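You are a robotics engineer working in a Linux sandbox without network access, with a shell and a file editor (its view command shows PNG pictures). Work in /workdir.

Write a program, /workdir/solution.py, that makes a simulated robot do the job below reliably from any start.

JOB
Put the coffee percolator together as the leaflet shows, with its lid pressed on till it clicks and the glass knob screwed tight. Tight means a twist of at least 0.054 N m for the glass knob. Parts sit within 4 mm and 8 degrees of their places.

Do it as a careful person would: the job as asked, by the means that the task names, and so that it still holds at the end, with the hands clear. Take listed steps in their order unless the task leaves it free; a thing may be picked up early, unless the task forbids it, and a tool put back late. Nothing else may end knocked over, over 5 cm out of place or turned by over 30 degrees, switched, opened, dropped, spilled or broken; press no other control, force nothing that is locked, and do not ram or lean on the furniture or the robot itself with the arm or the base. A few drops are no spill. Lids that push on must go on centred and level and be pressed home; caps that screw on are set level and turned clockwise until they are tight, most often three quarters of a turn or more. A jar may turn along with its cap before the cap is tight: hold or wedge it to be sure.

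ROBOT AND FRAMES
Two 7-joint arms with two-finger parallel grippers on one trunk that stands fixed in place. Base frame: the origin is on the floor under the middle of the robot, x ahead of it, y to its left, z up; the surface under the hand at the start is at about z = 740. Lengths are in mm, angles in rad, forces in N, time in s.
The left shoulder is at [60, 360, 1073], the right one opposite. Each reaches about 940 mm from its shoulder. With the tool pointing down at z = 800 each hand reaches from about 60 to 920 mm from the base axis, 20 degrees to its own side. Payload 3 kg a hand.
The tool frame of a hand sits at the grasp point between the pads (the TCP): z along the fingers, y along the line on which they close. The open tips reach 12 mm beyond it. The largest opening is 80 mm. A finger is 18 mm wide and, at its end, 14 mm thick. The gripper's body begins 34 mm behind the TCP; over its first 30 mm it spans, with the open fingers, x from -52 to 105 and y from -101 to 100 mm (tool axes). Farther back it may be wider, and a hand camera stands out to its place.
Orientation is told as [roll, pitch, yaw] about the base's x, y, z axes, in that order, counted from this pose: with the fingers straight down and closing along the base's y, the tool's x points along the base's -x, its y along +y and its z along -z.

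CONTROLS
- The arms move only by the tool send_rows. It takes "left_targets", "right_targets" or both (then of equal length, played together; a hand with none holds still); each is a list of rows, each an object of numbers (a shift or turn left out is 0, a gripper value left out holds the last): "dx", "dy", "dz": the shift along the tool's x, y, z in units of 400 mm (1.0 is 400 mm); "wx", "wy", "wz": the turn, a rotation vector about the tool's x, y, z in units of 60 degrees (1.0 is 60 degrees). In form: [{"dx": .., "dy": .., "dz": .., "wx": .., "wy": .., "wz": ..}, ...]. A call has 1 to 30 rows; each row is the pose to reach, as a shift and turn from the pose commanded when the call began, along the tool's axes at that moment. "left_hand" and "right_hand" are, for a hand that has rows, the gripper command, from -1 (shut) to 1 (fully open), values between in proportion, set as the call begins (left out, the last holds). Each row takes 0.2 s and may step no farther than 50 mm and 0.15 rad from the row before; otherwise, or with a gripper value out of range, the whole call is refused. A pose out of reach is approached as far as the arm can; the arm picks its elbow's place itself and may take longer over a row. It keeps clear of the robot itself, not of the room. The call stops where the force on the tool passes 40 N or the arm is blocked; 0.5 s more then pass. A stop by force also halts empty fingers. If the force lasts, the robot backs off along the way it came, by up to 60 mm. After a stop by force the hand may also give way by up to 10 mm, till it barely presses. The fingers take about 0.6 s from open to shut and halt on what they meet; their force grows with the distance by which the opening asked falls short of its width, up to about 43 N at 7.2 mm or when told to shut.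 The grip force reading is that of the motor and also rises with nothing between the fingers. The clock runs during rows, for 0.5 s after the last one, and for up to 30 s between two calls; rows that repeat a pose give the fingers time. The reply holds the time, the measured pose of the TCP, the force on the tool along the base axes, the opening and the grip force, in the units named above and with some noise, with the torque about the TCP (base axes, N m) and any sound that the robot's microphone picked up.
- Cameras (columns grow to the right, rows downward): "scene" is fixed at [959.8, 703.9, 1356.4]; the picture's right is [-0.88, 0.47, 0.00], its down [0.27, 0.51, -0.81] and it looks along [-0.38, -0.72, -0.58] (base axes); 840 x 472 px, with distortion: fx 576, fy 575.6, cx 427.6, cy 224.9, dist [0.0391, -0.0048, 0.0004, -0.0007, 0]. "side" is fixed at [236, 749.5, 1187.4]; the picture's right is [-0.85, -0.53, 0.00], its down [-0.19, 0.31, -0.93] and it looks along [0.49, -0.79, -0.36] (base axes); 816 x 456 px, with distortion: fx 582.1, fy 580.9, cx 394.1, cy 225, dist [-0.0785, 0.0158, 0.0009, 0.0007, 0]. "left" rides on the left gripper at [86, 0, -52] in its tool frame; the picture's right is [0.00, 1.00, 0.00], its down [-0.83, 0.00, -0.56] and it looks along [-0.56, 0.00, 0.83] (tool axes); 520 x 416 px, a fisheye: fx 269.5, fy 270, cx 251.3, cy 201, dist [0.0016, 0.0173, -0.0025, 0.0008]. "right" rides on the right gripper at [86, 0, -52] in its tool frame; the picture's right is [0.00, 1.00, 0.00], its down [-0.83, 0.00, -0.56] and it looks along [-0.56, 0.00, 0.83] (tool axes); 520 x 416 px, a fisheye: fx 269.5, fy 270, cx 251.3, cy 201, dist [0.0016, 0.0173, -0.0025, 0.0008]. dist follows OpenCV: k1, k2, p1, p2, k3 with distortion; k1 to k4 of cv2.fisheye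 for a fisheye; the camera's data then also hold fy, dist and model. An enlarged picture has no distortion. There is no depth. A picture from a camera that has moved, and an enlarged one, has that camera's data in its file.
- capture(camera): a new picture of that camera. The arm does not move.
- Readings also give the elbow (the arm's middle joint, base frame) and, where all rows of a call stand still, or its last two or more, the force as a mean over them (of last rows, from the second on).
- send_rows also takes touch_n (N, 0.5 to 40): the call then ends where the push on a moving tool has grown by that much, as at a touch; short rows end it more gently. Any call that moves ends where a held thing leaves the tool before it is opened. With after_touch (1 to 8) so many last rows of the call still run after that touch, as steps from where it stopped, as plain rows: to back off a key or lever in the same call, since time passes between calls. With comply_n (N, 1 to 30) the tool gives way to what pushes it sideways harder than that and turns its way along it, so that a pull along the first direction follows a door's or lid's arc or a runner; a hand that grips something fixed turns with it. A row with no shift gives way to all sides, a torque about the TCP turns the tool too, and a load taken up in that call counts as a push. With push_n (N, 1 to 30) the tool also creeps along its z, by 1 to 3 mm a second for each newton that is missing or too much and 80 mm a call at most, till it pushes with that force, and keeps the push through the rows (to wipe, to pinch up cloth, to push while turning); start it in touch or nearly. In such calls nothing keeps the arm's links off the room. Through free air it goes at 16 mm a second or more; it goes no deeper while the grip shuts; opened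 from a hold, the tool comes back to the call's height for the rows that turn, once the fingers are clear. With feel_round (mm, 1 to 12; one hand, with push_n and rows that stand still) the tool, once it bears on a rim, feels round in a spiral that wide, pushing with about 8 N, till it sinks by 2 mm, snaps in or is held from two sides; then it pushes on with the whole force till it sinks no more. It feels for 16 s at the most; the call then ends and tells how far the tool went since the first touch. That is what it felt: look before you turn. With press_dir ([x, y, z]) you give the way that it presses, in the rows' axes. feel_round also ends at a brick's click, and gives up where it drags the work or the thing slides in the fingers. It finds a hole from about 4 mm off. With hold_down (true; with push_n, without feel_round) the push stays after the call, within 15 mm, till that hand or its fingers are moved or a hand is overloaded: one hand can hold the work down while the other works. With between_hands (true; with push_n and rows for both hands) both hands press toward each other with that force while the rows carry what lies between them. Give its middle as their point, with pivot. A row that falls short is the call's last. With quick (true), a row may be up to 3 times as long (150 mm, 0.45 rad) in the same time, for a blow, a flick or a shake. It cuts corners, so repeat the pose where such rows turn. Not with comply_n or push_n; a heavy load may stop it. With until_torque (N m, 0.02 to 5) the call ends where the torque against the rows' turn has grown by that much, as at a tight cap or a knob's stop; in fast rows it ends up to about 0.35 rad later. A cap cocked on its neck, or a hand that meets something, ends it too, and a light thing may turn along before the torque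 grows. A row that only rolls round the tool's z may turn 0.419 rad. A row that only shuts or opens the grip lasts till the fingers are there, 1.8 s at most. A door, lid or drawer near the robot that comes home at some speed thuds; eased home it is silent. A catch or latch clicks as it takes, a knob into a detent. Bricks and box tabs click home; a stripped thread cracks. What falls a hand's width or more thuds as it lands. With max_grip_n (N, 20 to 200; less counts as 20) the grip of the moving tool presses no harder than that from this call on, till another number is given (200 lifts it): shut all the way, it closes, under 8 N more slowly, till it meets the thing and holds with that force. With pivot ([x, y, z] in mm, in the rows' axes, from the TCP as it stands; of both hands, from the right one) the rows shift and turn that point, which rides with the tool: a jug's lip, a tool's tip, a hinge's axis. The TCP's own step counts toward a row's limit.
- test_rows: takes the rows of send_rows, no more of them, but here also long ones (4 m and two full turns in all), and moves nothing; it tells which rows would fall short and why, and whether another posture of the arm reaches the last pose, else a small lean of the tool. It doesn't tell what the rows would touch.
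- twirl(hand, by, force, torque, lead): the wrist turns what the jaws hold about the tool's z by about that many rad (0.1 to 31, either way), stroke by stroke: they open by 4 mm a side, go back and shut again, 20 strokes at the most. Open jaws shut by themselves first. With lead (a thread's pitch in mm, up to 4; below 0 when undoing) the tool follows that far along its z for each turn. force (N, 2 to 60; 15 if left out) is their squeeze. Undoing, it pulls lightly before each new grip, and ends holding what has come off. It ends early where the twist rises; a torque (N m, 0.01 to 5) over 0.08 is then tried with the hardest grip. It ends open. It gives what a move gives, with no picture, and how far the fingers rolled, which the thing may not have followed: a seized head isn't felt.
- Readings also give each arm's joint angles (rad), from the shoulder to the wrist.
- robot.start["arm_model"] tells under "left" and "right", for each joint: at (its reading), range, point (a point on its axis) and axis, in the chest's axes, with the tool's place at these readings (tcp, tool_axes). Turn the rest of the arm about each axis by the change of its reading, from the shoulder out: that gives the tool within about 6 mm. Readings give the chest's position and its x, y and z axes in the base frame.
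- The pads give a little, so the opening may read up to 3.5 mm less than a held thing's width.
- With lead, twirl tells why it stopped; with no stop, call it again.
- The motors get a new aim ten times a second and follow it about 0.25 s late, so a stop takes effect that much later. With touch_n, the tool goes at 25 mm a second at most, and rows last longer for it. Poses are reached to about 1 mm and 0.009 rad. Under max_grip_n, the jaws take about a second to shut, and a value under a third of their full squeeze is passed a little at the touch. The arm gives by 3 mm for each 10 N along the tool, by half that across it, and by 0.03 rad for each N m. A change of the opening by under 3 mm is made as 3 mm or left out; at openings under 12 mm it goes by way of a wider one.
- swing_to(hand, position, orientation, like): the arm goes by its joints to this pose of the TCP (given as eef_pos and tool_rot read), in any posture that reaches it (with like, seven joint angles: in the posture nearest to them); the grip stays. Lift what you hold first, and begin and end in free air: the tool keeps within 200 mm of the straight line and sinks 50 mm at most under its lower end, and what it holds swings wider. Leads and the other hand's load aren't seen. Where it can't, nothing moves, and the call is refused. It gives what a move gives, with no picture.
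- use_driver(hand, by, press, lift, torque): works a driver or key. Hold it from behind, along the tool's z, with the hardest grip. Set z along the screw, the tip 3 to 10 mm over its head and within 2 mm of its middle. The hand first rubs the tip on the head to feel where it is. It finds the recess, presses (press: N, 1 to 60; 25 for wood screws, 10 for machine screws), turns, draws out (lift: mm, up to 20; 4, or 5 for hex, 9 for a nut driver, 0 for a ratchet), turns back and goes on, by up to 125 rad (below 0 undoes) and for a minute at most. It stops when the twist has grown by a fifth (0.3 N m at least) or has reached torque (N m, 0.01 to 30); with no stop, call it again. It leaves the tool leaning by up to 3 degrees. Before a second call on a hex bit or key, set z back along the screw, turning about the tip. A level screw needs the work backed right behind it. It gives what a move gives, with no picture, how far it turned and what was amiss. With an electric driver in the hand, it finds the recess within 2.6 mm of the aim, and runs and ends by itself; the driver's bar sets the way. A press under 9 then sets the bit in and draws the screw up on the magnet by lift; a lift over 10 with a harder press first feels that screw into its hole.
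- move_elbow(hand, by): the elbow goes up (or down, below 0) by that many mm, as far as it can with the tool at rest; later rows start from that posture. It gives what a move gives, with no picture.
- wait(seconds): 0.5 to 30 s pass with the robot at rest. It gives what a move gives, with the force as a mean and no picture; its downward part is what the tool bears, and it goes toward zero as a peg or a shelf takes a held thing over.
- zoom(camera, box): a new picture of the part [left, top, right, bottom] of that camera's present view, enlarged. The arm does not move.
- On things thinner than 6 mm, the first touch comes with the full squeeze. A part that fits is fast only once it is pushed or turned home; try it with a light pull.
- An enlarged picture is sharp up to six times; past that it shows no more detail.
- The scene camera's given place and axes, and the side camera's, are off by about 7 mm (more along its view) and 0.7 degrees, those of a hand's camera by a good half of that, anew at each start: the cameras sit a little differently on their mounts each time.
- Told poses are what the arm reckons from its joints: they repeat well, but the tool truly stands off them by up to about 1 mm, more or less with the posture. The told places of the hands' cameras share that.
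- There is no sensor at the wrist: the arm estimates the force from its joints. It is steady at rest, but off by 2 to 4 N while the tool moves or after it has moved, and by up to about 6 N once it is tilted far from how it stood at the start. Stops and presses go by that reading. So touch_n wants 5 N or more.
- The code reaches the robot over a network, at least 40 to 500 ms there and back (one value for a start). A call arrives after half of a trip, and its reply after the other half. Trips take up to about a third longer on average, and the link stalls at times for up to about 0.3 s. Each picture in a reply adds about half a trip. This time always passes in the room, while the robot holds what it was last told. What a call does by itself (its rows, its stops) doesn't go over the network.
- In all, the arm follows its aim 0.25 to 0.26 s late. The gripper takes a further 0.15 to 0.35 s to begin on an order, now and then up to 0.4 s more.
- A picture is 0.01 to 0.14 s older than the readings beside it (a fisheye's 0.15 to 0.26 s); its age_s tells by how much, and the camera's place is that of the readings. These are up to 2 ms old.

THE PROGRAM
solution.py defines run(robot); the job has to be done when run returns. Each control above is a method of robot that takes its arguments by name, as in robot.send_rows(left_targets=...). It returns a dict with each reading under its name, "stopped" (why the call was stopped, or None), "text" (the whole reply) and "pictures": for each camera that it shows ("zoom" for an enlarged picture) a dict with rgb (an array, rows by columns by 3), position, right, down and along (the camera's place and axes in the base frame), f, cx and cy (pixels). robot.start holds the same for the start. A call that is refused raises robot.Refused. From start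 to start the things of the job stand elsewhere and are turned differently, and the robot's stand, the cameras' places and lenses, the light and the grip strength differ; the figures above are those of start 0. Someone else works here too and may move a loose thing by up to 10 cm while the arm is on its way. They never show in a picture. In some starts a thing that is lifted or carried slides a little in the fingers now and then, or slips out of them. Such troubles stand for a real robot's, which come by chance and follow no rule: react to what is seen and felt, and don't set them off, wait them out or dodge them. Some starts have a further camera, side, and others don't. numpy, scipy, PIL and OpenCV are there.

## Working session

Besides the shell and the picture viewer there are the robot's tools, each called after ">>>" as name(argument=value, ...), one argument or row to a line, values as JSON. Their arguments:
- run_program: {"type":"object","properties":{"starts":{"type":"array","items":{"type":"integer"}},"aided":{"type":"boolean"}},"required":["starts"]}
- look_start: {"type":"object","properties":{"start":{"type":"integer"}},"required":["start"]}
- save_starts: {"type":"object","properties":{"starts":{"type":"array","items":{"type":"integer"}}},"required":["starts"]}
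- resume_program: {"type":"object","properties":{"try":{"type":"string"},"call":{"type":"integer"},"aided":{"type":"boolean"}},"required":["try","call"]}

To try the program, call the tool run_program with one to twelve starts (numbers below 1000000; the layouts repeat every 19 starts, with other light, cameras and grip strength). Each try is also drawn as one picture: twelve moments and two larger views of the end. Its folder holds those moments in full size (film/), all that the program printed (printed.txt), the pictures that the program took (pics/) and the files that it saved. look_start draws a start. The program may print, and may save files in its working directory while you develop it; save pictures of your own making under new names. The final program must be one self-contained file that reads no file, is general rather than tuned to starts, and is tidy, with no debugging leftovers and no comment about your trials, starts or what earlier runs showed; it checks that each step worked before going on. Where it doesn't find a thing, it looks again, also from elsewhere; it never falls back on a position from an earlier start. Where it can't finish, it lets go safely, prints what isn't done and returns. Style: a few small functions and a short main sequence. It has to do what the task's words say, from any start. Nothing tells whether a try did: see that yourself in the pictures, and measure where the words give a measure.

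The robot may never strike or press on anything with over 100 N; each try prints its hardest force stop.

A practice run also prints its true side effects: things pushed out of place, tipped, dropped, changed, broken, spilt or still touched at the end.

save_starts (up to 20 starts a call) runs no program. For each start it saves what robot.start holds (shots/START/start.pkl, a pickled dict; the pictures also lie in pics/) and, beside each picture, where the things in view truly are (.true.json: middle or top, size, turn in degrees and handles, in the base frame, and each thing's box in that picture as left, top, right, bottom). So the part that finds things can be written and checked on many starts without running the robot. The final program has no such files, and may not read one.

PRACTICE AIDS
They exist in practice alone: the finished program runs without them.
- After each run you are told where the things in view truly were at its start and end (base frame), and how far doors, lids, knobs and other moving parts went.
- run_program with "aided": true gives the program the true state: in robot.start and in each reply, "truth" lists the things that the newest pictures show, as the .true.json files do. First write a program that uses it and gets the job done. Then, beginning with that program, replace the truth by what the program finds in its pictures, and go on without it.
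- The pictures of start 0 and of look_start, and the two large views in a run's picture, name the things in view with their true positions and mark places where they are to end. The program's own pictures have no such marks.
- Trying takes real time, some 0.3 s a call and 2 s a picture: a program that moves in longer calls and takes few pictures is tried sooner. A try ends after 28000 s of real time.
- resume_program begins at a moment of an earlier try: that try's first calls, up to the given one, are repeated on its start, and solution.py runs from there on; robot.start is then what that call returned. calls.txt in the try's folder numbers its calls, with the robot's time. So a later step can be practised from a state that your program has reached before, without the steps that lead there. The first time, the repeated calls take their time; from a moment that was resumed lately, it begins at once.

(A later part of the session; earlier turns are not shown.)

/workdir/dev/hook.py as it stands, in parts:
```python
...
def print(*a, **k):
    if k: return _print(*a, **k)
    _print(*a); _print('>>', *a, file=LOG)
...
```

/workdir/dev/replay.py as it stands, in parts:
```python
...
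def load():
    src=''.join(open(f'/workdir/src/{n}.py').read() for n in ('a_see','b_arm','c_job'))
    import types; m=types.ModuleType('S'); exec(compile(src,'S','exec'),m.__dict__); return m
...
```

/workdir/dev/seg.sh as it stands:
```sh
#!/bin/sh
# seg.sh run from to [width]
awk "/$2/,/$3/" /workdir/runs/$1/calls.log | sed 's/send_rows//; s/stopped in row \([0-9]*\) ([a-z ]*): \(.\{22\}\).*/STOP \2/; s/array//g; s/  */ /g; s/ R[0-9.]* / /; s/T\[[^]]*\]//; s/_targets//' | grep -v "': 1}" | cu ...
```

```bash
cd /workdir; dev/seg.sh 021_start87 '^#6[12][0-9] ' '^#641 ' 260 | tail -32; cat dev/dbg.py; python3 -c "
import pickle
s=pickle.load(open('shots/0/start.pkl','rb'))
for side in ('left','right'):
    m=s['arm_model'][side]
    print(side)
    for k,v in m.items(): print(k,v)
print([k for k in s])
"
```

```text
#611 zoom {'camera': 'right', 'box': [199, 82, 308, 190]}
 FIT recognise glass knob [0.02, 0.02, 0.02, 0.02] ('None', ([ 681., -108., 744.])) truth [ 530. -402. 734.] t90 y101.0
#612 {'right': 13} | t1005.1 [421.1, -430.9, 1072.3] [-0.002, -0.002, 0.007] F[-1.3, 1.2, 0.7]  w16.0 g0.0 
#613 {'left': 10} | t1008.0 [701.1, 331.2, 1080.1] [-0.007, 0.0, 0.004] F[-0.7, -0.1, 0.4]  w0.0 g29.6 
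#615 capture {'camera': 'left'}
#616 {'left': 10} | t1011.8 [421.2, 430.8, 1070.3] [-0.007, 0.002, 0.0] F[0.7, 0.9, 0.6]  w0.0 g29.7 
#617 {'right': 10} | t1014.4 [701.4, -330.3, 1082.9] [-0.004, -0.002, 0.001] F[-0.7, -0.4, 0.1]  w16.0 g0.1 
#618 {'right': 2} | t1015.4 [699.4, -329.9, 1080.2] [-0.004, -0.004, 0.001] F[-1.2, -0.3, 2.0]  w16.0 g0.0 
#620 capture {'camera': 'right'}
#621 {'right': 7} | t1018.5 [833.4, -268.3, 955.1] [-0.004, -0.002, 0.001] F[-0.1, -0.5, 1.8]  w16.0 g0.0 
#623 zoom {'camera': 'right', 'box': [225, 233, 313, 321]}
#624 {'right': 11} | t1022.9 [833.2, -272.5, 955.4] [-0.009, 0.002, 1.204] F[-0.9, 0.4, 1.3]  w16.0 g0.0 
#626 zoom {'camera': 'right', 'box': [59, 170, 147, 258]}
 FIT recognise glass knob [0.1, 0.09, 0.15, 0.15] ('None', ([1065., -244., 744.])) truth [ 530. -402. 734.] t90 y101.0
#627 {'right': 11} | t1028.8 [675.5, -338.1, 954.7] [-0.007, -0.003, 0.0] F[0.1, 0.9, 0.7]  w16.0 g0.1 
#629 zoom {'camera': 'right', 'box': [197, 80, 307, 189]}
#630 {'right': 11} | t1032.5 [680.7, -344.8, 955.2] [-0.007, 0.005, 1.203] F[-1.2, 0.0, 0.6]  w16.0 g0.0 
#632 zoom {'camera': 'right', 'box': [198, 80, 307, 190]}
 FIT recognise glass knob [0.23, 0.19, 0.12, 0.12] ('None', ([ 680., -339., 744.])) truth [ 530. -402. 734.] t90 y101.0
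#633 {'right': 11} | t1038.3 [419.3, -429.3, 1069.1] [-0.007, -0.009, 0.0] F[-1.5, 0.3, 1.2]  w16.0 g0.1 
#634 {'left': 14} | t1041.8 [834.3, 464.3, 954.5] [-0.005, 0.002, 0.0] F[-0.2, 0.4, 1.0]  w0.0 g29.3 
#636 zoom {'camera': 'left', 'box': [227, 239, 315, 327]}
#637 {'left': 11} | t1045.5 [834.2, 458.8, 954.5] [0.002, 0.004, 1.201] F[-0.1, 0.1, 0.8]  w0.0 g30.0 
#639 zoom {'camera': 'left', 'box': [54, 176, 142, 264]}
 FIT recognise glass knob [0.04, 0.05, 0.08, 0.09] ('None', ([1076., 474., 744.])) truth [ 530. -402. 734.] t90 y101.0
>> Trying again: the glass knob is nowhere to be seen
#640 {'left': 14} | t1051.6 [758.9, 96.4, 1041.6] [-0.005, -0.001, 0.175] F[0.1, -0.5, -1.2]  w0.0 g30.1 
#641 {'left': 3} | t1052.4 [758.7, 94.6, 1042.8] [-0.005, -0.001, 0.175] F[-1.1, -0.4, -0.5]  w0.0 g29.1 


np.set_printoptions(precision=2, suppress=True, linewidth=160)
import time as _time, pickle as _pickle
LOG = open('calls.log', 'w', buffering=1)
def note(*a):
    print(*a); print(*a, file=LOG)
def truth(r):
    t = r['truth']['things'] if isinstance(r['truth'], dict) else r['truth']
    return {x['name'].split()[-1]: x for x in t}
def true_foot(r, name):
    t = truth(r)[name]
    f = np.r_[t['centre'][:2], t['foot_top_z'][0]]
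    if name == 'pot':
        y = np.radians(t['yaw']); f -= 8 * np.array([np.cos(y), np.sin(y), 0])
    return f
def tell(robot, *names):
    T = truth(robot.capture(camera='scene'))
    note('TRUTH', *[f"{n} {T[n]['centre'][:2]} z{T[n]['foot_top_z']} t{T[n]['tilt']} y{T[n]['yaw']};".replace('.0','') for n in names if n in T])
class Logged:
    def __init__(self, robot, layout=None):
        self._r, self.start, self.Refused, self.n = robot, dict(robot.start), robot.Refused, 0
        if 'arm_model' not in self.start or 'left' not in self.start.get('pictures', {}):
            s = _pickle.load(open(f'/workdir/shots/{layout}/start.pkl', 'rb'))
            self.start = {**s, **self.start, 'pictures': s['pictures']}
    def __getattr__(self, name):
        f = getattr(self._r, name)
        def call(**kw):
            t0 = _time.time(); r = f(**kw); self.n += 1
            args = {k: (len(v) if k.endswith('targets') else (np.round(v, 2).tolist() if not isinstance(v, str) else v)) for k, v in kw.items()}
            s = f'#{self.n} R{_time.time() - t0:.1f} {name} {args}'
            for k in ('left', 'right'):
                if (k + '_targets' in kw or kw.get('hand') == k or name == 'wait') and k + '_eef_pos' in r:
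                    s += f" | t{r['time']} {r[k+'_eef_pos']} {r[k+'_tool_rot']} F{r[k+'_wrist_force']} T{r[k+'_wrist_torque']} w{r[k+'_grip_width']} g{r[k+'_gripper_force']}"
            if name not in ('zoom', 'capture'):
                s += ' ' + str(r.get('stopped') or '') + ' ' + str([l for l in r['text'].split('\n') if not l.startswith(('left', 'right', 'chest', 'time', 'stopped'))] or '')
                s += str([k for k in r if not k.startswith(('left', 'right', 'chest', 'time', 'stopped', 'text', 'pictures', 'truth'))] or '')
            print(s, file=LOG)
            return r
        return call
left
at [0.00192, -0.29391, 0.08604, 2.25985, 0.02688, 1.17443, 0.074]
range [[-2.86234, 2.86234], [-1.72788, 1.72788], [-2.86234, 2.86234], [0.10472, 3.03687], [-2.86234, 2.86234], [-0.57596, 3.12414], [-3.64774, 2.07694]]
point [[60.0, 360.0, 0.0], [60.0, 360.0, 0.0], [-31.5, 360.2, 302.4], [47.1, 352.9, 326.3], [432.0, 322.2, 254.2], [432.0, 322.2, 254.2], [519.8, 315.7, 147.2]]
axis [[0.0, 0.0, -1.0], [0.002, 1.0, 0.0], [0.2897, -0.0006, -0.9571], [0.0842, 0.9961, 0.0249], [-0.9201, 0.0681, 0.3858], [0.0738, 0.9973, 0.0], [-0.0003, 0.0, 1.0]]
slides [False, False, False, False, False, False, False]
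tcp [519.8, 315.7, 47.2]
tool_axes [[-1.0, 0.0, -0.0003], [0.0, 1.0, 0.0], [0.0003, 0.0, -1.0]]
right
at [0.24993, 0.344, 0.08395, 1.69768, -0.03159, 1.10043, 0.34435]
range [[-2.86234, 2.86234], [-1.72788, 1.72788], [-2.86234, 2.86234], [0.10472, 3.03687], [-2.86234, 2.86234], [-0.57596, 3.12414], [-3.64774, 2.07694]]
point [[60.0, -360.0, 0.0], [60.0, -360.0, 0.0], [163.3, -333.6, 297.5], [236.5, -307.8, 269.8], [595.0, -182.4, 169.6], [595.0, -182.4, 169.6], [678.0, -152.8, 62.6]]
axis [[0.0, 0.0, 1.0], [-0.2474, 0.9689, 0.0], [0.3268, 0.0834, 0.9414], [-0.323, 0.946, 0.0283], [0.8398, 0.3002, -0.4524], [-0.3365, 0.9417, 0.0002], [0.0008, 0.0005, -1.0]]
slides [False, False, False, False, False, False, False]
tcp [678.0, -152.7, -37.4]
tool_axes [[-1.0, 0.0011, -0.0008], [0.0011, 1.0, 0.0005], [0.0008, 0.0005, -1.0]]
['stopped', 'text', 'time', 'left_eef_pos', 'left_tool_rot', 'left_wrist_force', 'left_wrist_torque', 'left_grip_width', 'left_gripper_force', 'left_joint angles', 'left_elbow', 'right_eef_pos', 'right_tool_rot', 'right_wrist_force', 'right_wrist_torque', 'right_grip_width', 'right_gripper_force', 'right_joint angles', 'right_elbow', 'chest position', 'chest axes', 'pictures', 'arm_model']
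```

```bash
cd /workdir; for r in 85 92; do echo == $r; cut -c1-160 runs/021_start$r/printed.txt; done; dev/seg.sh 021_start85 'TEST DROP glass' 'Not done' 230 | head -70
```

```text
== 85
PLAN {'glass knob': (2, 0.6542788836394)} {'spreader plate': array([-35.77,  34.93,   0.  ])}
Done: calibrate the left camera
Done: calibrate the right camera
Done: put in the pump stem
Done: put in the basket
TEST AIM OFF spreader plate [-35.77  34.93   0.  ]
Trying again: the spreader plate stopped 23 mm off its seat
Done: put in the spreader plate
Done: put in the lid
TEST DROP glass knob 2 [ 536.3 -284.7  908.5]
Trying again: the glass knob slipped out of the fingers
top -7.4
Trying again: the glass knob is no longer where it was
top -7.3
Trying again: the glass knob is no longer where it was
top -7.7
Trying again: the right hand didn't get to its place
top -7.7
Trying again: the right hand didn't get to its place
top -7.3
Trying again: the right hand didn't get to its place
top -8.0
Trying again: the right hand didn't get to its place
top -7.4
Trying again: the right hand didn't get to its place
top -7.3
Trying again: the right hand didn't get to its place
top -7.4
Trying again: the right hand didn't get to its place
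top -7.8
Trying again: the right hand didn't get to its place
top -7.6
Trying again: the right hand didn't get to its place
Not done: screw on the glass knob
real time 2936 cpu 272
== 92
PLAN {'pump stem': (2, 0.20425813084407474), 'spreader plate': (3, 0.6974888100502964), 'glass knob': (4, 0.5414761007790863)} {'lid': array([-3.  ,  0.08,  0. 
Done: calibrate the left camera
Done: calibrate the right camera
TEST DROP pump stem 2 [581.7 311.2 899.7]
Trying again: the pump stem slipped out of the fingers
Done: put in the pump stem
Done: put in the basket
Trying again: the spreader plate is no longer where it was
TEST DROP spreader plate 3 [ 677.8 -124.8  985.5]
Trying again: the spreader plate slipped out of the fingers
Done: put in the spreader plate
TEST AIM OFF lid [-3.    0.08  0.  ]
Done: put in the lid
TEST DROP glass knob 4 [721.3 -25.7 987.5]
Trying again: the glass knob slipped out of the fingers
top -7.3
Trying again: the right hand met something on its way
top -7.3
Trying again: the right hand met something on its way
top -7.0
Trying again: the right hand didn't get to its place
top -7.3
Trying again: the right hand didn't get to its place
top -7.2
Trying again: the right hand didn't get to its place
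top -7.5
Trying again: the right hand didn't get to its place
top -7.5
Trying again: the right hand didn't get to its place
top -7.0
Trying again: the right hand didn't get to its place
top -7.5
Trying again: the right hand didn't get to its place
top -7.2
Trying again: the right hand didn't get to its place
top -7.0
Trying again: the left hand didn't get to its place
Not done: screw on the glass knob
real time 3355 cpu 233
>> TEST DROP glass knob 2 [ 536.3 -284.7 908.5]
#240 {'right': 2, 'right_hand': -0.11} | t365.3 [535.9, -284.8, 955.1] [-0.004, 0.0, -0.006] F[0.5, -0.6, -0.5]  w35.6 g0.1 ['heard: thud']['heard']
#241 {'right': 6, 'right_hand': -1.0} | t367.5 [535.9, -284.8, 955.1] [-0.004, 0.0, 0.004] F[0.6, -0.7, -0.7]  w0.0 g21.7 
>> Trying again: the glass knob slipped out of the fingers
#242 {'right': 8} | t369.7 [419.8, -430.2, 1070.3] [-0.004, 0.0, 0.004] F[0.3, 0.0, -1.0]  w0.0 g22.2 
#243 {'left': 14} | t373.3 [653.9, 43.8, 1055.6] [0.0, 0.0, -0.002] F[-0.7, -0.6, -0.9]  w29.4 g0.0 
#245 zoom {'camera': 'left', 'box': [149, 33, 353, 238]}
 FIT recognise pot [0.76] (([649. , 45.1, 740.2]), ([ -0.1, 0.1, 100. ])) [[1.0, 0.5, 1.0]] truth [648.2 43.9 740. ] t0 y-14.0
#246 {'left': 4, 'left_hand': -1.0} | t375.9 [648.5, 44.9, 957.8] [0.0, 0.0, -0.002] F[-0.7, -0.1, -0.6]  w0.0 g21.9 
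#247 {'touch_n': 8, 'left': 5} | t377.8 [648.5, 45.1, 930.2] [0.0, -0.002, -0.002] F[-0.1, 0.9, 1.3]  w0.0 g21.5 
>> top -7.4
#248 {'left': 3} | t379.0 [648.4, 45.1, 955.4] [0.0, -0.002, -0.002] F[-0.9, 0.8, -0.7]  w0.0 g22.0 
#249 {'left': 15} | t382.6 [419.5, 430.8, 1069.8] [-0.002, -0.002, 0.0] F[0.6, -1.2, 0.4]  w0.0 g21.8 
#250 {'right': 8} | t384.9 [529.3, -284.6, 954.7] [0.0, 0.0, 0.004] F[-0.2, -0.1, 0.2]  w0.0 g21.7 
#252 zoom {'camera': 'right', 'box': [195, 80, 305, 190]}
#253 {'right': 11} | t388.7 [534.2, -291.9, 955.0] [0.003, 0.002, 1.201] F[-0.2, 0.8, -0.1]  w0.0 g21.9 
#255 zoom {'camera': 'right', 'box': [196, 80, 305, 190]}
 FIT recognise glass knob [0.05, 0.05, 0.1, 0.08] ('None', ([ 538., -269., 744.])) truth [ 699. -205. 738.] t90 y135.0
#256 {'right': 11} | t394.6 [419.5, -430.3, 1069.7] [-0.002, -0.004, -0.001] F[0.2, 0.5, -0.7]  w0.0 g22.0 
#257 {'left': 7} | t396.6 [519.7, 259.4, 1080.4] [0.0, 0.0, -0.002] F[-0.8, 1.0, 1.2]  w0.0 g21.2 
#259 capture {'camera': 'left'}
#260 {'left': 7} | t399.6 [419.2, 430.4, 1069.8] [-0.002, -0.002, -0.002] F[0.2, -0.7, -0.2]  w0.0 g22.0 
#261 {'right': 7} | t401.6 [519.6, -260.1, 1079.6] [-0.003, -0.002, 0.0] F[-0.5, 0.8, -1.8]  w0.0 g21.3 
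#263 capture {'camera': 'right'}
#264 {'right': 8} | t405.2 [693.5, -204.9, 954.9] [-0.003, -0.002, 0.0] F[-0.4, -0.2, -0.1]  w0.0 g21.8 
#266 zoom {'camera': 'right', 'box': [197, 80, 306, 190]}
#267 {'right': 11} | t408.9 [698.7, -212.2, 955.1] [-0.002, 0.002, 1.204] F[1.4, -0.1, -1.2]  w0.0 g21.7 
#269 zoom {'camera': 'right', 'box': [197, 81, 306, 190]}
 FIT recognise glass knob [0.18, 0.19, 0.28, 0.28] (([ 710.7, -193.9, 761.6]), ([-71.5, -69.9, -0.3])) [0.31, 0.3] truth [ 699. -205. 738.] t90 y135.0
#270 {'right': 7, 'right_hand': 0.26} | t414.0 [698.2, -206.7, 976.5] [-0.003, -0.314, 0.776] F[0.7, -0.4, -1.4]  w50.4 g0.1 
#271 {'touch_n': 10, 'right': 19} | t421.9 [698.2, -206.5, 801.4] [-0.004, -0.312, 0.775] F[0.0, 0.4, 1.5]  w50.4 g0.0 
#273 zoom {'camera': 'right', 'box': [153, 126, 351, 324]}
 FIT pick glass knob [0.18] ('None', ([ 711., -194., 762.])) truth [ 699. -205. 738.] t90 y135.0
>> Trying again: the glass knob is no longer where it was
#274 {'right': 6, 'right_hand': 0.66} | t425.5 [698.1, -206.6, 801.4] [-0.004, -0.312, 0.775] F[0.0, 0.4, 1.6]  w66.6 g0.0 
#275 {'right': 5} | t427.1 [697.9, -206.5, 826.5] [-0.004, -0.312, 0.775] F[0.4, 0.3, -0.5]  w66.6 g0.1 
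#276 {'right': 7} | t429.1 [697.9, -205.7, 976.7] [-0.004, -0.312, 0.775] F[0.3, 0.5, 0.2]  w66.6 g0.1 
#277 {'right': 12} | t432.1 [419.5, -429.9, 1070.4] [0.004, 0.0, 0.0] F[-0.5, -0.1, -1.1]  w66.6 g0.1 
#278 {'left': 14} | t435.5 [654.6, 44.9, 1055.6] [0.002, 0.0, -0.002] F[0.3, 0.2, -0.2]  w0.0 g21.8 
#280 zoom {'camera': 'left', 'box': [148, 33, 353, 237]}
 FIT recognise pot [0.76] (([648.7, 45.3, 740.2]), ([ 0. , 0.1, 100. ])) [[0.9, 0.5, 1.0]] truth [648.2 43.9 740. ] t0 y-14.0
#281 {'left': 4, 'left_hand': -1.0} | t438.1 [648.1, 45.1, 957.3] [0.0, 0.0, -0.002] F[1.2, -1.0, -0.2]  w0.0 g21.9 
#282 {'touch_n': 8, 'left': 5} | t440.1 [648.2, 45.2, 930.3] [0.0, -0.002, -0.002] F[0.3, 0.0, -0.1]  w0.0 g22.0 
>> top -7.3
#283 {'left': 3} | t441.3 [647.9, 45.0, 955.6] [0.0, 0.0, -0.002] F[0.3, 0.2, -1.5]  w0.0 g21.5 
#284 {'left': 15} | t445.0 [419.5, 430.2, 1070.0] [0.0, 0.0, 0.0] F[0.4, 0.4, -1.0]  w0.0 g21.5 
#285 {'right': 12} | t448.0 [691.2, -206.5, 954.6] [0.002, 0.003, 0.002] F[1.1, -0.2, -0.8]  w66.6 g0.0 
#287 zoom {'camera': 'right', 'box': [196, 81, 306, 190]}
#288 {'right': 11} | t451.8 [696.0, -213.4, 955.1] [0.0, 0.002, 1.201] F[-0.1, -0.2, -0.5]  w66.6 g0.1 
#290 zoom {'camera': 'right', 'box': [197, 81, 306, 191]}
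 FIT recognise glass knob [0.17, 0.17, 0.28, 0.28] (([ 710.1, -194.3, 762.3]), ([-71.2, -70.2, 0.1])) [0.31, 0.3] truth [ 699. -205. 738.] t90 y135.0
#291 {'right': 7, 'right_hand': 0.26} | t457.2 [697.2, -206.7, 976.7] [-0.005, -0.307, 0.777] F[1.0, 1.5, -0.1]  w50.4 g0.0 
#292 {'touch_n': 10, 'right': 19} | t465.0 [697.0, -207.0, 802.5] [-0.003, -0.307, 0.778] F[1.6, 2.0, -0.4]  w50.4 g0.1 
#294 zoom {'camera': 'right', 'box': [152, 127, 349, 324]}
 FIT pick glass knob [0.2] ('None', ([ 710., -194., 762.])) truth [ 699. -205. 738.] t90 y135.0
>> Trying again: the glass knob is no longer where it was
#295 {'right': 6, 'right_hand': 0.66} | t468.5 [697.1, -207.1, 802.6] [-0.003, -0.307, 0.778] F[1.6, 2.0, -0.4]  w66.6 g0.1 
#296 {'right': 5} | t470.1 [697.3, -206.6, 827.3] [-0.003, -0.307, 0.778] F[1.0, 0.9, -0.8]  w66.6 g0.0 
#297 {'right': 7} | t472.1 [697.2, -207.2, 976.6] [-0.005, -0.307, 0.778] F[0.9, 1.2, -0.7]  w66.6 g0.1 
#298 {'right': 12} | t475.1 [419.2, -430.5, 1070.0] [0.002, -0.004, 0.004] F[-0.6, -0.9, -0.8]  w66.6 g0.0 
#299 {'left': 14} | t478.5 [654.1, 45.2, 1055.7] [0.002, 0.0, -0.002] F[0.0, 1.3, -0.5]  w0.0 g21.9 
#301 zoom {'camera': 'left', 'box': [148, 33, 353, 238]}
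 FIT recognise pot [0.77] (([648.8, 45.5, 740.3]), ([ -0.1, -0. , 100. ])) [[1.0, 0.6, 1.0]] truth [648.2 43.9 740. ] t0 y-14.0
#302 {'left': 4, 'left_hand': -1.0} | t481.2 [648.2, 44.9, 957.9] [0.0, -0.002, -0.002] F[1.3, 1.4, -0.7]  w0.0 g21.6 
#303 {'touch_n': 8, 'left': 5} | t483.1 [648.4, 45.2, 929.9] [0.0, -0.002, -0.002] F[1.5, 0.5, 0.5]  w0.0 g21.6 
>> top -7.7
#304 {'left': 3} | t484.4 [648.0, 45.3, 955.0] [0.0, -0.002, -0.002] F[1.4, -0.3, 0.8]  w0.0 g21.4 
#305 {'left': 15} | t488.1 [418.9, 430.1, 1069.7] [0.0, 0.0, -0.002] F[-0.4, -0.9, 0.5]  w0.0 g21.8 
#306 {'right': 12} | t491.2 [690.1, -206.9, 954.7] [-0.003, 0.002, 0.003] F[-0.1, -0.3, -0.5]  w66.6 g0.1 
#308 zoom {'camera': 'right', 'box': [197, 81, 307, 191]}
```

```bash
cd /workdir; dev/seg.sh 021_start85 '^#308 ' 'Not done' 330 | head -48
```

```text
#308 zoom {'camera': 'right', 'box': [197, 81, 307, 191]}
#309 {'right': 11} | t495.0 [694.9, -212.8, 955.4] [-0.002, 0.004, 1.199] F[0.4, -0.1, -1.2]  w66.6 g0.0 
#311 zoom {'camera': 'right', 'box': [196, 81, 305, 190]}
 FIT recognise glass knob [0.17, 0.16, 0.29, 0.29] (([ 710.7, -194. , 761.2]), ([-71.4, -70. , 0.3])) [0.31, 0.3] truth [ 699. -205. 738.] t90 y135.0
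#312 {'right': 12} | t501.1 [419.2, -430.3, 1070.2] [-0.002, 0.0, 0.0] F[1.1, 0.6, -0.6]  w66.6 g0.0 
#313 {'left': 7} | t503.1 [519.7, 259.9, 1080.3] [0.0, 0.0, -0.002] F[0.4, 0.5, 0.2]  w0.0 g22.3 
#315 capture {'camera': 'left'}
#316 {'left': 7} | t506.1 [419.4, 430.3, 1070.3] [-0.002, -0.002, -0.002] F[0.2, 0.3, -0.5]  w0.0 g21.8 
#317 {'right': 7} | t508.1 [519.3, -260.1, 1080.1] [-0.002, 0.0, -0.001] F[-0.9, 0.1, -2.5]  w66.6 g0.1 
#319 capture {'camera': 'right'}
#320 {'right': 8} | t511.4 [693.4, -206.1, 954.3] [-0.002, 0.0, 0.0] F[-0.2, 0.7, -1.1]  w66.6 g0.1 
#322 zoom {'camera': 'right', 'box': [197, 81, 307, 190]}
#323 {'right': 11} | t515.1 [698.2, -212.3, 955.1] [0.0, 0.0, 1.199] F[0.3, -0.6, -0.7]  w66.6 g0.1 
#325 zoom {'camera': 'right', 'box': [196, 80, 306, 190]}
 FIT recognise glass knob [0.17, 0.16, 0.28, 0.28] (([ 710.3, -194.1, 762.2]), ([-71.5, -69.9, 0.1])) [0.32, 0.3] truth [ 699. -205. 738.] t90 y135.0
#326 {'right': 11} | t521.6 [616.2, -15.1, 954.8] [-0.003, 0.002, 0.0] F[0.3, 1.0, -0.7]  w66.6 g0.0 
#328 zoom {'camera': 'right', 'box': [197, 81, 306, 190]}
#329 {'right': 11} | t525.4 [620.9, -22.7, 954.4] [-0.002, 0.002, 1.199] F[-0.5, 0.8, 0.4]  w66.6 g0.1 
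#331 zoom {'camera': 'right', 'box': [197, 82, 306, 191]}
 FIT recognise glass knob [0.02, 0.02, 0.03, 0.03] ('None', ([604., -25., 744.])) truth [ 699. -205. 738.] t90 y135.0
#332 {'right': 11} | t531.6 [615.4, -143.3, 954.8] [0.0, 0.0, 0.001] F[0.5, 0.7, -1.7]  w66.6 g0.0 
#334 zoom {'camera': 'right', 'box': [197, 80, 307, 190]}
#335 {'right': 11} | t535.4 [619.7, -149.3, 955.0] [-0.003, 0.0, 1.202] F[-0.4, -0.9, 0.1]  w66.6 g0.0 
#337 zoom {'camera': 'right', 'box': [196, 81, 306, 190]}
 FIT recognise glass knob [0.07, 0.08, 0.11, 0.09] ('None', ([ 603., -156., 744.])) truth [ 699. -205. 738.] t90 y135.0
#338 {'right': 12} | t541.8 [419.1, -431.1, 1070.4] [0.004, 0.002, 0.0] F[1.0, -1.5, -1.8]  w66.6 g0.2 
#339 {'left': 14} | t545.2 [599.3, 39.7, 1080.4] [0.0, 0.0, -0.002] F[-1.0, 1.3, -0.2]  w0.0 g22.1 
#341 capture {'camera': 'left'}
#342 {'left': 14} | t549.6 [419.7, 430.4, 1070.2] [-0.002, -0.002, -0.002] F[-0.2, 0.9, -0.3]  w0.0 g22.0 
#343 {'right': 14} | t553.0 [599.7, -40.3, 1079.6] [0.002, 0.003, 0.002] F[0.0, 0.4, 0.2]  w66.6 g0.1 
#345 capture {'camera': 'right'}
#346 {'right': 8} | t556.5 [690.0, -208.6, 954.4] [0.002, 0.002, 0.002] F[-0.6, 0.9, -0.2]  w66.6 g0.1 
#348 zoom {'camera': 'right', 'box': [196, 81, 306, 191]}
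#349 {'right': 11} | t560.2 [693.9, -214.9, 955.5] [0.004, 0.0, 1.201] F[-1.0, -0.4, -0.9]  w66.6 g0.1 
#351 zoom {'camera': 'right', 'box': [194, 81, 304, 190]}
 FIT recognise glass knob [0.17, 0.16, 0.27, 0.27] (([ 709.6, -194.6, 761.4]), ([-71.5, -69.9, 0.6])) [0.31, 0.29] truth [ 699. -205. 738.] t90 y135.0
#352 {'right': 11} | t566.1 [618.0, -131.5, 954.6] [0.005, 0.0, -0.004] F[0.6, -0.1, 0.2]  w66.6 g0.0 
#354 zoom {'camera': 'right', 'box': [196, 81, 306, 190]}
#355 {'right': 11} | t569.9 [622.6, -137.8, 955.1] [0.001, 0.003, 1.203] F[-0.1, 0.5, -0.2]  w66.6 g0.1 
#357 zoom {'camera': 'right', 'box': [196, 82, 305, 191]}
 FIT recognise glass knob [0.03, 0.03, 0.03, 0.03] ('None', ([ 630., -109., 744.])) truth [ 699. -205. 738.] t90 y135.0
#358 {'right': 12} | t576.1 [418.9, -430.9, 1070.6] [0.0, -0.002, 0.002] F[0.3, 0.2, -0.8]  w66.6 g0.0 
#359 {'left': 17} | t580.2 [775.6, 52.3, 955.6] [0.0, 0.0, -0.002] F[0.2, 1.5, 0.0]  w0.0 g21.6 
#361 zoom {'camera': 'left', 'box': [187, 105, 293, 211]}
#362 {'left': 11} | t584.0 [774.3, 48.5, 955.7] [-0.004, -0.002, 1.203] F[0.3, 0.6, -0.4]  w0.0 g21.6 
#364 zoom {'camera': 'left', 'box': [162, 79, 271, 187]}
 FIT recognise glass knob [0.01, 0.01, 0.04, 0.04] ('None', ([828., 62., 744.])) truth [ 699. -205. 738.] t90 y135.0
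#365 {'left': 17} | t591.3 [419.4, 420.3, 1079.7] [0.0, 0.002, -0.001] F[-0.1, 1.3, 0.1]  w0.0 g21.7 
```

```bash
cd /workdir; dev/seg.sh 021_start92 'TEST DROP glass' 'Not done' 330 | head -90 | cut -c1-230
```

```text
>> TEST DROP glass knob 4 [721.3 -25.7 987.5]
#312 {'right': 2, 'right_hand': -0.08} | t621.2 [720.5, 36.4, 955.5] [-0.007, 0.018, 0.0] F[-0.2, -1.1, 0.4]  w36.5 g0.1 ['heard: thud']['heard']
#313 {'right': 6, 'right_hand': -1.0} | t623.9 [720.4, 36.4, 955.6] [-0.007, 0.018, 0.0] F[-0.2, -0.9, 0.4]  w0.0 g32.1 
>> Trying again: the glass knob slipped out of the fingers
#314 {'right': 18} | t628.5 [421.1, -430.8, 1074.6] [-0.002, 0.012, 0.002] F[0.5, -0.3, 0.8]  w0.0 g32.1 
#315 {'right': 2} | t629.8 [419.8, -429.3, 1069.8] [-0.003, 0.012, 0.002] F[-0.3, -0.1, 0.7]  w0.0 g31.6 
#316 {'left': 16} | t634.1 [728.2, 37.1, 1056.2] [0.002, -0.003, 0.0] F[-1.8, 0.3, -2.2]  w29.4 g0.0 
#318 zoom {'camera': 'left', 'box': [148, 31, 352, 236]}
 FIT recognise pot [0.78] (([723.6, 36.1, 740.1]), ([ -0.3, -0. , 100. ])) [[0.9, 0.7, 1.0]] truth [722.7 35.7 740. ] t0 y66.0
#319 {'left': 4, 'left_hand': -1.0} | t638.0 [723.8, 37.1, 958.1] [0.002, -0.003, 0.0] F[-0.7, -0.5, 0.0]  w0.0 g28.4 
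#320 {'touch_n': 8, 'left': 5} | t640.2 [724.3, 36.9, 930.3] [0.002, -0.003, 0.0] F[-1.2, 1.4, -1.2]  w0.0 g29.0 
>> top -7.3
#321 {'left': 3} | t641.9 [724.0, 37.1, 956.1] [0.002, -0.003, 0.0] F[0.1, -0.6, -2.4]  w0.0 g28.6 
#322 {'left': 16} | t646.2 [419.8, 430.2, 1070.1] [0.002, -0.003, 0.0] F[-0.3, -1.1, -2.4]  w0.0 g28.2 
#323 {'right': 7} | t648.6 [454.7, -285.8, 953.3] [-0.003, 0.009, 0.0] F[0.3, -0.9, -0.1]  w0.0 g31.7 
#325 zoom {'camera': 'right', 'box': [196, 83, 306, 193]}
#326 {'right': 11} | t653.6 [459.2, -292.4, 954.1] [0.005, 0.005, 1.203] F[-1.9, -1.0, 0.3]  w0.0 g31.8 
#328 zoom {'camera': 'right', 'box': [194, 81, 303, 191]}
 FIT recognise glass knob [0.03, 0.03, 0.03, 0.03] ('None', ([ 463., -278., 744.])) truth [ 705. -137. 738.] t90 y7.0
#329 {'right': 11} | t660.9 [420.2, -429.6, 1070.0] [0.0, 0.01, 0.002] F[-1.2, -0.1, -0.2]  w0.0 g32.2 
#330 {'left': 7} | t663.3 [520.0, 259.9, 1080.4] [0.004, -0.003, 0.0] F[-1.0, 0.6, -1.8]  w0.0 g28.7 
#332 capture {'camera': 'left'}
#333 {'left': 7} | t667.5 [419.8, 430.5, 1070.1] [0.002, -0.003, 0.0] F[0.2, 0.2, -1.8]  w0.0 g28.2 
#334 {'right': 7} | t669.9 [520.0, -259.3, 1078.1] [-0.002, 0.01, 0.004] F[-1.9, -2.2, 1.5]  w0.0 g31.5 
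#336 capture {'camera': 'right'}
#337 {'right': 8} | t674.5 [692.1, -145.2, 950.7] [-0.002, 0.01, 0.004] F[-0.5, -1.3, -0.2]  w0.0 g31.9 
#338 {'right': 2} | t676.0 [693.0, -145.2, 955.7] [-0.002, 0.01, 0.004] F[-0.6, -1.3, 0.0]  w0.0 g31.9 
#340 zoom {'camera': 'right', 'box': [197, 82, 306, 191]}
#341 {'right': 11} | t681.1 [697.6, -151.7, 955.7] [0.007, 0.009, 1.202] F[-1.3, -1.6, 0.5]  w0.0 g31.5 
#343 zoom {'camera': 'right', 'box': [195, 82, 304, 191]}
 FIT recognise glass knob [0.18, 0.18, 0.29, 0.29] (([ 706.1, -154.7, 760.3]), ([-9.4, 99.5, -2. ])) [0.29, 0.31] truth [ 705. -137. 738.] t90 y7.0
#344 {'right': 20, 'right_hand': 0.26} | t690.5 [703.6, -139.6, 974.0] [-0.007, -0.271, -1.117] F[-0.7, -1.3, 1.5]  w50.0 g0.0 
#345 {'right': 4, 'right_hand': 0.26} | t692.2 [704.5, -137.2, 976.7] [-0.01, -0.316, -1.463] F[-0.1, -0.7, 0.9]  w50.0 g0.1 
#346 {'touch_n': 10, 'right': 19} | t698.6 [703.2, -137.7, 851.6] [-0.01, -0.312, -1.461] F[-1.0, 0.0, 0.5]  w50.0 g0.1 STOP the force on the tool 
>> Trying again: the right hand met something on its way
#347 {'right': 6, 'right_hand': 0.65} | t701.2 [703.5, -138.6, 851.9] [-0.01, -0.312, -1.461] F[-1.2, 0.0, 0.0]  w65.9 g0.1 
#348 {'right': 5} | t703.1 [704.3, -138.0, 876.8] [-0.01, -0.314, -1.461] F[-0.6, -1.1, 0.1]  w65.9 g0.1 
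#349 {'right': 5} | t705.1 [704.3, -137.2, 976.5] [-0.01, -0.314, -1.461] F[-1.3, -1.0, -0.2]  w65.9 g0.1 
#350 {'right': 15} | t709.1 [422.3, -429.5, 1073.2] [-0.009, 0.009, 0.0] F[0.0, 0.5, -0.5]  w65.9 g0.0 
#351 {'right': 2} | t710.4 [420.6, -430.3, 1070.1] [-0.009, 0.009, -0.002] F[-0.3, 0.5, -0.2]  w65.9 g0.0 
#352 {'left': 16} | t714.6 [730.1, 36.3, 1055.9] [0.002, -0.002, 0.0] F[0.6, 0.9, -1.1]  w0.0 g28.6 
#354 zoom {'camera': 'left', 'box': [148, 31, 353, 236]}
 FIT recognise pot [0.79] (([723. , 35.8, 740.3]), ([ -0. , 0.2, 100. ])) [[0.9, 0.7, 1.0]] truth [722.7 35.7 740. ] t0 y66.0
#355 {'left': 4, 'left_hand': -1.0} | t718.6 [723.8, 36.8, 958.4] [0.002, -0.003, 0.0] F[-1.2, 0.3, -0.8]  w0.0 g28.8 
#356 {'touch_n': 8, 'left': 5} | t720.9 [724.0, 36.0, 930.3] [0.002, -0.003, 0.0] F[0.4, 0.1, -0.3]  w0.0 g28.8 
>> top -7.3
#357 {'left': 3} | t722.5 [723.3, 36.3, 955.7] [0.002, -0.003, 0.0] F[0.2, -0.5, -2.0]  w0.0 g28.4 
#358 {'left': 16} | t726.8 [419.5, 430.5, 1070.5] [0.002, -0.003, 0.0] F[-0.7, -0.5, 0.6]  w0.0 g28.3 
#359 {'right': 13} | t730.5 [696.7, -138.2, 951.7] [-0.001, 0.009, -0.002] F[-1.6, -1.3, 0.8]  w65.9 g0.1 
#360 {'right': 2} | t731.9 [697.6, -137.6, 955.2] [-0.001, 0.009, -0.002] F[-1.5, -1.1, 0.1]  w65.9 g0.1 
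#362 zoom {'camera': 'right', 'box': [196, 82, 305, 191]}
#363 {'right': 11} | t736.9 [701.6, -144.2, 954.9] [0.003, 0.011, 1.202] F[-1.2, -1.0, 1.9]  w65.9 g0.0 
#365 zoom {'camera': 'right', 'box': [195, 82, 304, 192]}
 FIT recognise glass knob [0.2, 0.18, 0.28, 0.28] (([ 706.7, -154.3, 759. ]), ([-10.4, 99.4, -2. ])) [0.29, 0.31] truth [ 705. -137. 738.] t90 y7.0
#366 {'right': 20, 'right_hand': 0.26} | t745.9 [704.2, -138.1, 973.2] [-0.009, -0.27, -1.115] F[-0.5, -1.1, -1.1]  w50.0 g0.1 
#367 {'right': 4, 'right_hand': 0.26} | t747.7 [704.9, -137.5, 976.9] [-0.007, -0.317, -1.464] F[-0.5, -1.2, 0.2]  w50.0 g0.1 
#368 {'touch_n': 10, 'right': 19} | t754.0 [704.2, -137.7, 852.2] [-0.007, -0.316, -1.462] F[0.3, -0.5, 1.5]  w50.0 g0.0 STOP the force on the tool 
>> Trying again: the right hand met something on its way
#369 {'right': 6, 'right_hand': 0.65} | t756.3 [704.2, -137.7, 852.2] [-0.007, -0.316, -1.462] F[0.2, -0.9, 0.6]  w65.9 g0.1 
#370 {'right': 5} | t758.3 [704.0, -137.9, 876.9] [-0.007, -0.316, -1.462] F[-1.3, -1.1, -0.6]  w65.9 g0.0 
#371 {'right': 5} | t760.2 [704.6, -137.7, 976.9] [-0.007, -0.316, -1.462] F[-0.3, -1.2, 0.9]  w65.9 g0.0 
#372 {'right': 15} | t765.0 [422.4, -428.9, 1074.5] [-0.005, 0.007, 0.004] F[-0.9, -1.1, 1.5]  w65.9 g0.0 
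#373 {'right': 2} | t766.5 [420.1, -430.0, 1069.1] [-0.005, 0.005, 0.004] F[-0.1, -1.7, 1.0]  w65.9 g0.0 
#374 {'left': 16} | t770.7 [728.9, 36.1, 1055.5] [0.002, -0.002, 0.0] F[-0.6, 0.6, -0.9]  w0.0 g28.4 
#376 zoom {'camera': 'left', 'box': [148, 32, 353, 237]}
 FIT recognise pot [0.79] (([722.9, 36.1, 740.1]), ([ -0.1, 0.1, 100. ])) [[0.9, 0.7, 1.0]] truth [722.7 35.7 740. ] t0 y66.0
#377 {'left': 4, 'left_hand': -1.0} | t774.6 [723.2, 36.9, 958.5] [0.002, -0.003, 0.0] F[-1.2, -0.5, -2.4]  w0.0 g28.4 
#378 {'touch_n': 8, 'left': 5} | t777.0 [723.9, 36.4, 930.6] [0.002, -0.003, 0.0] F[-0.5, -0.1, 0.4]  w0.0 g28.7 
>> top -7.0
#379 {'left': 3} | t778.6 [723.6, 36.8, 955.9] [0.002, -0.003, 0.0] F[-0.9, -0.2, -1.7]  w0.0 g28.1 
#380 {'left': 16} | t782.8 [419.6, 430.3, 1069.9] [0.002, -0.003, 0.0] F[0.0, -1.0, -0.7]  w0.0 g28.6 
#381 {'right': 13} | t787.1 [696.2, -137.9, 950.6] [-0.002, 0.009, 0.004] F[-0.1, -0.8, 1.6]  w65.9 g0.0 
#382 {'right': 2} | t788.5 [698.1, -137.7, 955.1] [-0.002, 0.009, 0.002] F[0.0, -1.2, 0.6]  w65.9 g0.0 
#384 zoom {'camera': 'right', 'box': [197, 81, 306, 191]}
#385 {'right': 11} | t793.6 [702.2, -144.1, 955.4] [0.001, 0.005, 1.203] F[-1.1, -0.6, 0.2]  w65.9 g0.0 
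#387 zoom {'camera': 'right', 'box': [196, 81, 305, 190]}
 FIT recognise glass knob [0.2, 0.19, 0.28, 0.28] (([ 706.8, -154.3, 759.8]), ([-10.8, 99.4, -2. ])) [0.29, 0.31] truth [ 705. -137. 738.] t90 y7.0
#388 {'right': 13} | t801.2 [420.3, -429.9, 1073.6] [-0.007, 0.004, -0.003] F[0.0, -1.0, -0.6]  w65.9 g0.0 
#389 {'right': 2} | t802.6 [420.8, -430.0, 1070.1] [-0.007, 0.005, -0.002] F[0.1, -0.8, -0.9]  w65.9 g0.1 
#390 {'left': 7} | t805.1 [519.7, 259.6, 1080.4] [0.002, -0.003, 0.0] F[-0.9, 0.1, -0.9]  w0.0 g28.0 
#392 capture {'camera': 'left'}
#393 {'left': 7} | t809.3 [419.3, 429.7, 1070.4] [0.002, -0.003, 0.0] F[0.2, -0.6, -1.9]  w0.0 g28.7 
#394 {'right': 7} | t811.8 [521.0, -259.2, 1078.6] [-0.007, 0.005, -0.002] F[-1.4, -2.0, 0.2]  w65.9 g0.1 
#396 capture {'camera': 'right'}
#397 {'right': 9} | t816.7 [693.9, -141.4, 951.1] [-0.007, 0.007, -0.002] F[-0.6, -1.5, 0.3]  w65.9 g0.0 
#398 {'right': 2} | t818.0 [694.0, -142.3, 955.3] [-0.007, 0.006, -0.002] F[-1.0, -0.3, -1.0]  w65.9 g0.0 
#400 zoom {'camera': 'right', 'box': [198, 81, 308, 190]}
#401 {'right': 11} | t823.1 [698.6, -148.8, 955.1] [0.003, 0.007, 1.203] F[-1.9, -0.5, 0.3]  w65.9 g0.0 
#403 zoom {'camera': 'right', 'box': [196, 82, 305, 191]}
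 FIT recognise glass knob [0.19, 0.18, 0.28, 0.28] (([ 706.4, -154.6, 759.9]), ([-8.9, 99.6, -1.8])) [0.28, 0.31] truth [ 705. -137. 738.] t90 y7.0
```

```bash
cd /workdir; for r in 85 92; do echo == $r; dev/seg.sh 021_start$r 'TEST DROP glass' 'Not done' 330 | grep -B6 -m2 "didn't get to" | cut -c1-260; done; grep -A1 "^#640 \|^#639 " runs/021_start87/calls.log | cut -c1-600; ls runs/021_start87/pics | tail -3; cat runs/021_start87/pics/$(ls runs/021_start87/pics | tail -2 | head -1) | head -40; tail -3 runs/021_start87/calls.txt | cut -c1-400
```

```text
== 85
#401 {'right': 11} | t646.1 [696.8, -214.8, 955.3] [0.0, 0.003, 1.197] F[0.4, -0.2, -0.3]  w66.6 g0.1 
#403 zoom {'camera': 'right', 'box': [195, 82, 305, 191]}
 FIT recognise glass knob [0.17, 0.17, 0.28, 0.28] (([ 710. , -194.5, 761.3]), ([-71.1, -70.3, 0.1])) [0.31, 0.3] truth [ 699. -205. 738.] t90 y135.0
#404 {'right': 14} | t653.6 [296.2, -351.0, 956.0] [0.002, 0.005, 0.061] F[1.1, -0.3, -0.1]  w66.6 g0.0 
#405 {'right': 2} | t654.4 [296.1, -351.0, 956.0] [0.002, 0.007, 0.061] F[1.0, -0.4, -0.3]  w66.6 g0.1 
#406 {'right': 2} | t655.2 [295.4, -351.8, 957.1] [0.002, 0.007, 0.051] F[0.5, -0.8, -0.9]  w66.6 g0.0 
>> Trying again: the right hand didn't get to its place
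--
#518 {'right': 11} | t846.6 [613.6, -129.3, 953.7] [0.004, 0.0, 1.201] F[0.0, -1.5, -0.6]  w66.6 g0.0 
#520 zoom {'camera': 'right', 'box': [193, 80, 303, 190]}
 FIT recognise glass knob [0.04, 0.04, 0.03, 0.03] ('None', ([ 629., -109., 744.])) truth [ 699. -205. 738.] t90 y135.0
#521 {'right': 13} | t852.8 [296.4, -342.4, 954.9] [0.0, 0.004, 0.08] F[0.5, -0.7, 0.5]  w66.6 g0.0 
#522 {'right': 2} | t853.7 [295.8, -342.9, 955.8] [-0.002, 0.005, 0.08] F[0.8, -0.7, 0.9]  w66.6 g0.0 
#523 {'right': 2} | t854.5 [294.8, -344.5, 955.7] [-0.002, 0.005, 0.071] F[0.8, -0.8, 1.3]  w66.6 g0.1 
>> Trying again: the right hand didn't get to its place
== 92
#485 {'right': 11} | t995.2 [704.8, -146.5, 953.0] [0.005, 0.007, 1.199] F[-0.9, -1.0, 0.3]  w65.9 g0.0 
#487 zoom {'camera': 'right', 'box': [195, 81, 305, 191]}
 FIT recognise glass knob [0.2, 0.19, 0.29, 0.29] (([ 705.9, -154.6, 761.1]), ([-7.8, 99.6, -5.4])) [0.29, 0.31] truth [ 705. -137. 738.] t90 y7.0
#488 {'right': 16} | t1003.7 [294.3, -328.4, 957.3] [-0.004, 0.009, 0.14] F[-0.5, -1.7, 1.5]  w65.9 g0.1 
#489 {'right': 3} | t1004.9 [294.4, -328.0, 957.3] [-0.004, 0.011, 0.141] F[-0.2, -1.4, 1.3]  w65.9 g0.1 
#490 {'right': 3} | t1006.0 [294.4, -328.0, 957.3] [-0.004, 0.009, 0.141] F[-0.3, -1.6, 1.4]  w65.9 g0.1 
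>> Trying again: the right hand didn't get to its place
--
#594 {'right': 11} | t1222.9 [700.6, -147.0, 954.9] [0.0, 0.0, 1.206] F[-1.1, -2.1, -0.2]  w65.9 g0.0 
#596 zoom {'camera': 'right', 'box': [195, 79, 304, 189]}
 FIT recognise glass knob [0.19, 0.17, 0.28, 0.28] (([ 706.5, -154.8, 761.4]), ([-9. , 99.4, -5.9])) [0.28, 0.31] truth [ 705. -137. 738.] t90 y7.0
#597 {'right': 16} | t1231.1 [295.6, -332.7, 955.1] [0.003, 0.004, 0.147] F[-0.4, -2.3, -0.2]  w65.9 g0.2 
#598 {'right': 3} | t1232.2 [294.1, -333.7, 955.9] [0.003, 0.005, 0.138] F[-0.2, -2.3, -0.4]  w65.9 g0.1 
#599 {'right': 3} | t1233.5 [293.8, -335.1, 957.1] [0.002, 0.014, 0.138] F[-0.1, -2.2, -0.6]  w65.9 g0.0 
>> Trying again: the right hand didn't get to its place
#639 R0.7 zoom {'camera': 'left', 'box': [54, 176, 142, 264]}
  FIT recognise glass knob [0.04, 0.05, 0.08, 0.09] ('None', array([1076.,  474.,  744.]))   truth [ 530. -402.  734.] t90 y101.0
--
#640 R4.3 send_rows {'left_targets': 14} | t1051.6 [758.9, 96.4, 1041.6] [-0.005, -0.001, 0.175] F[0.1, -0.5, -1.2] T[-0.03, 0.07, 0.15] w0.0 g30.1  
#641 R1.0 send_rows {'left_targets': 3} | t1052.4 [758.7, 94.6, 1042.8] [-0.005, -0.001, 0.175] F[-1.1, -0.4, -0.5] T[0.0, -0.02, 0.1] w0.0 g29.1  
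691_zoom.png
694_zoom.json
694_zoom.png
{"position": [802.5, 378.6, 1007.2], "right": [-0.9318, 0.3629, -0.0013], "down": [0.3002, 0.773, 0.5589], "along": [0.2039, 0.5203, -0.8293], "f": 1078.8, "cx": 983.5, "cy": 164.1, "age_s": 0.214}656 1064.1 s send_rows
657 1064.9 s send_rows
658 1069.2 s send_rows
```

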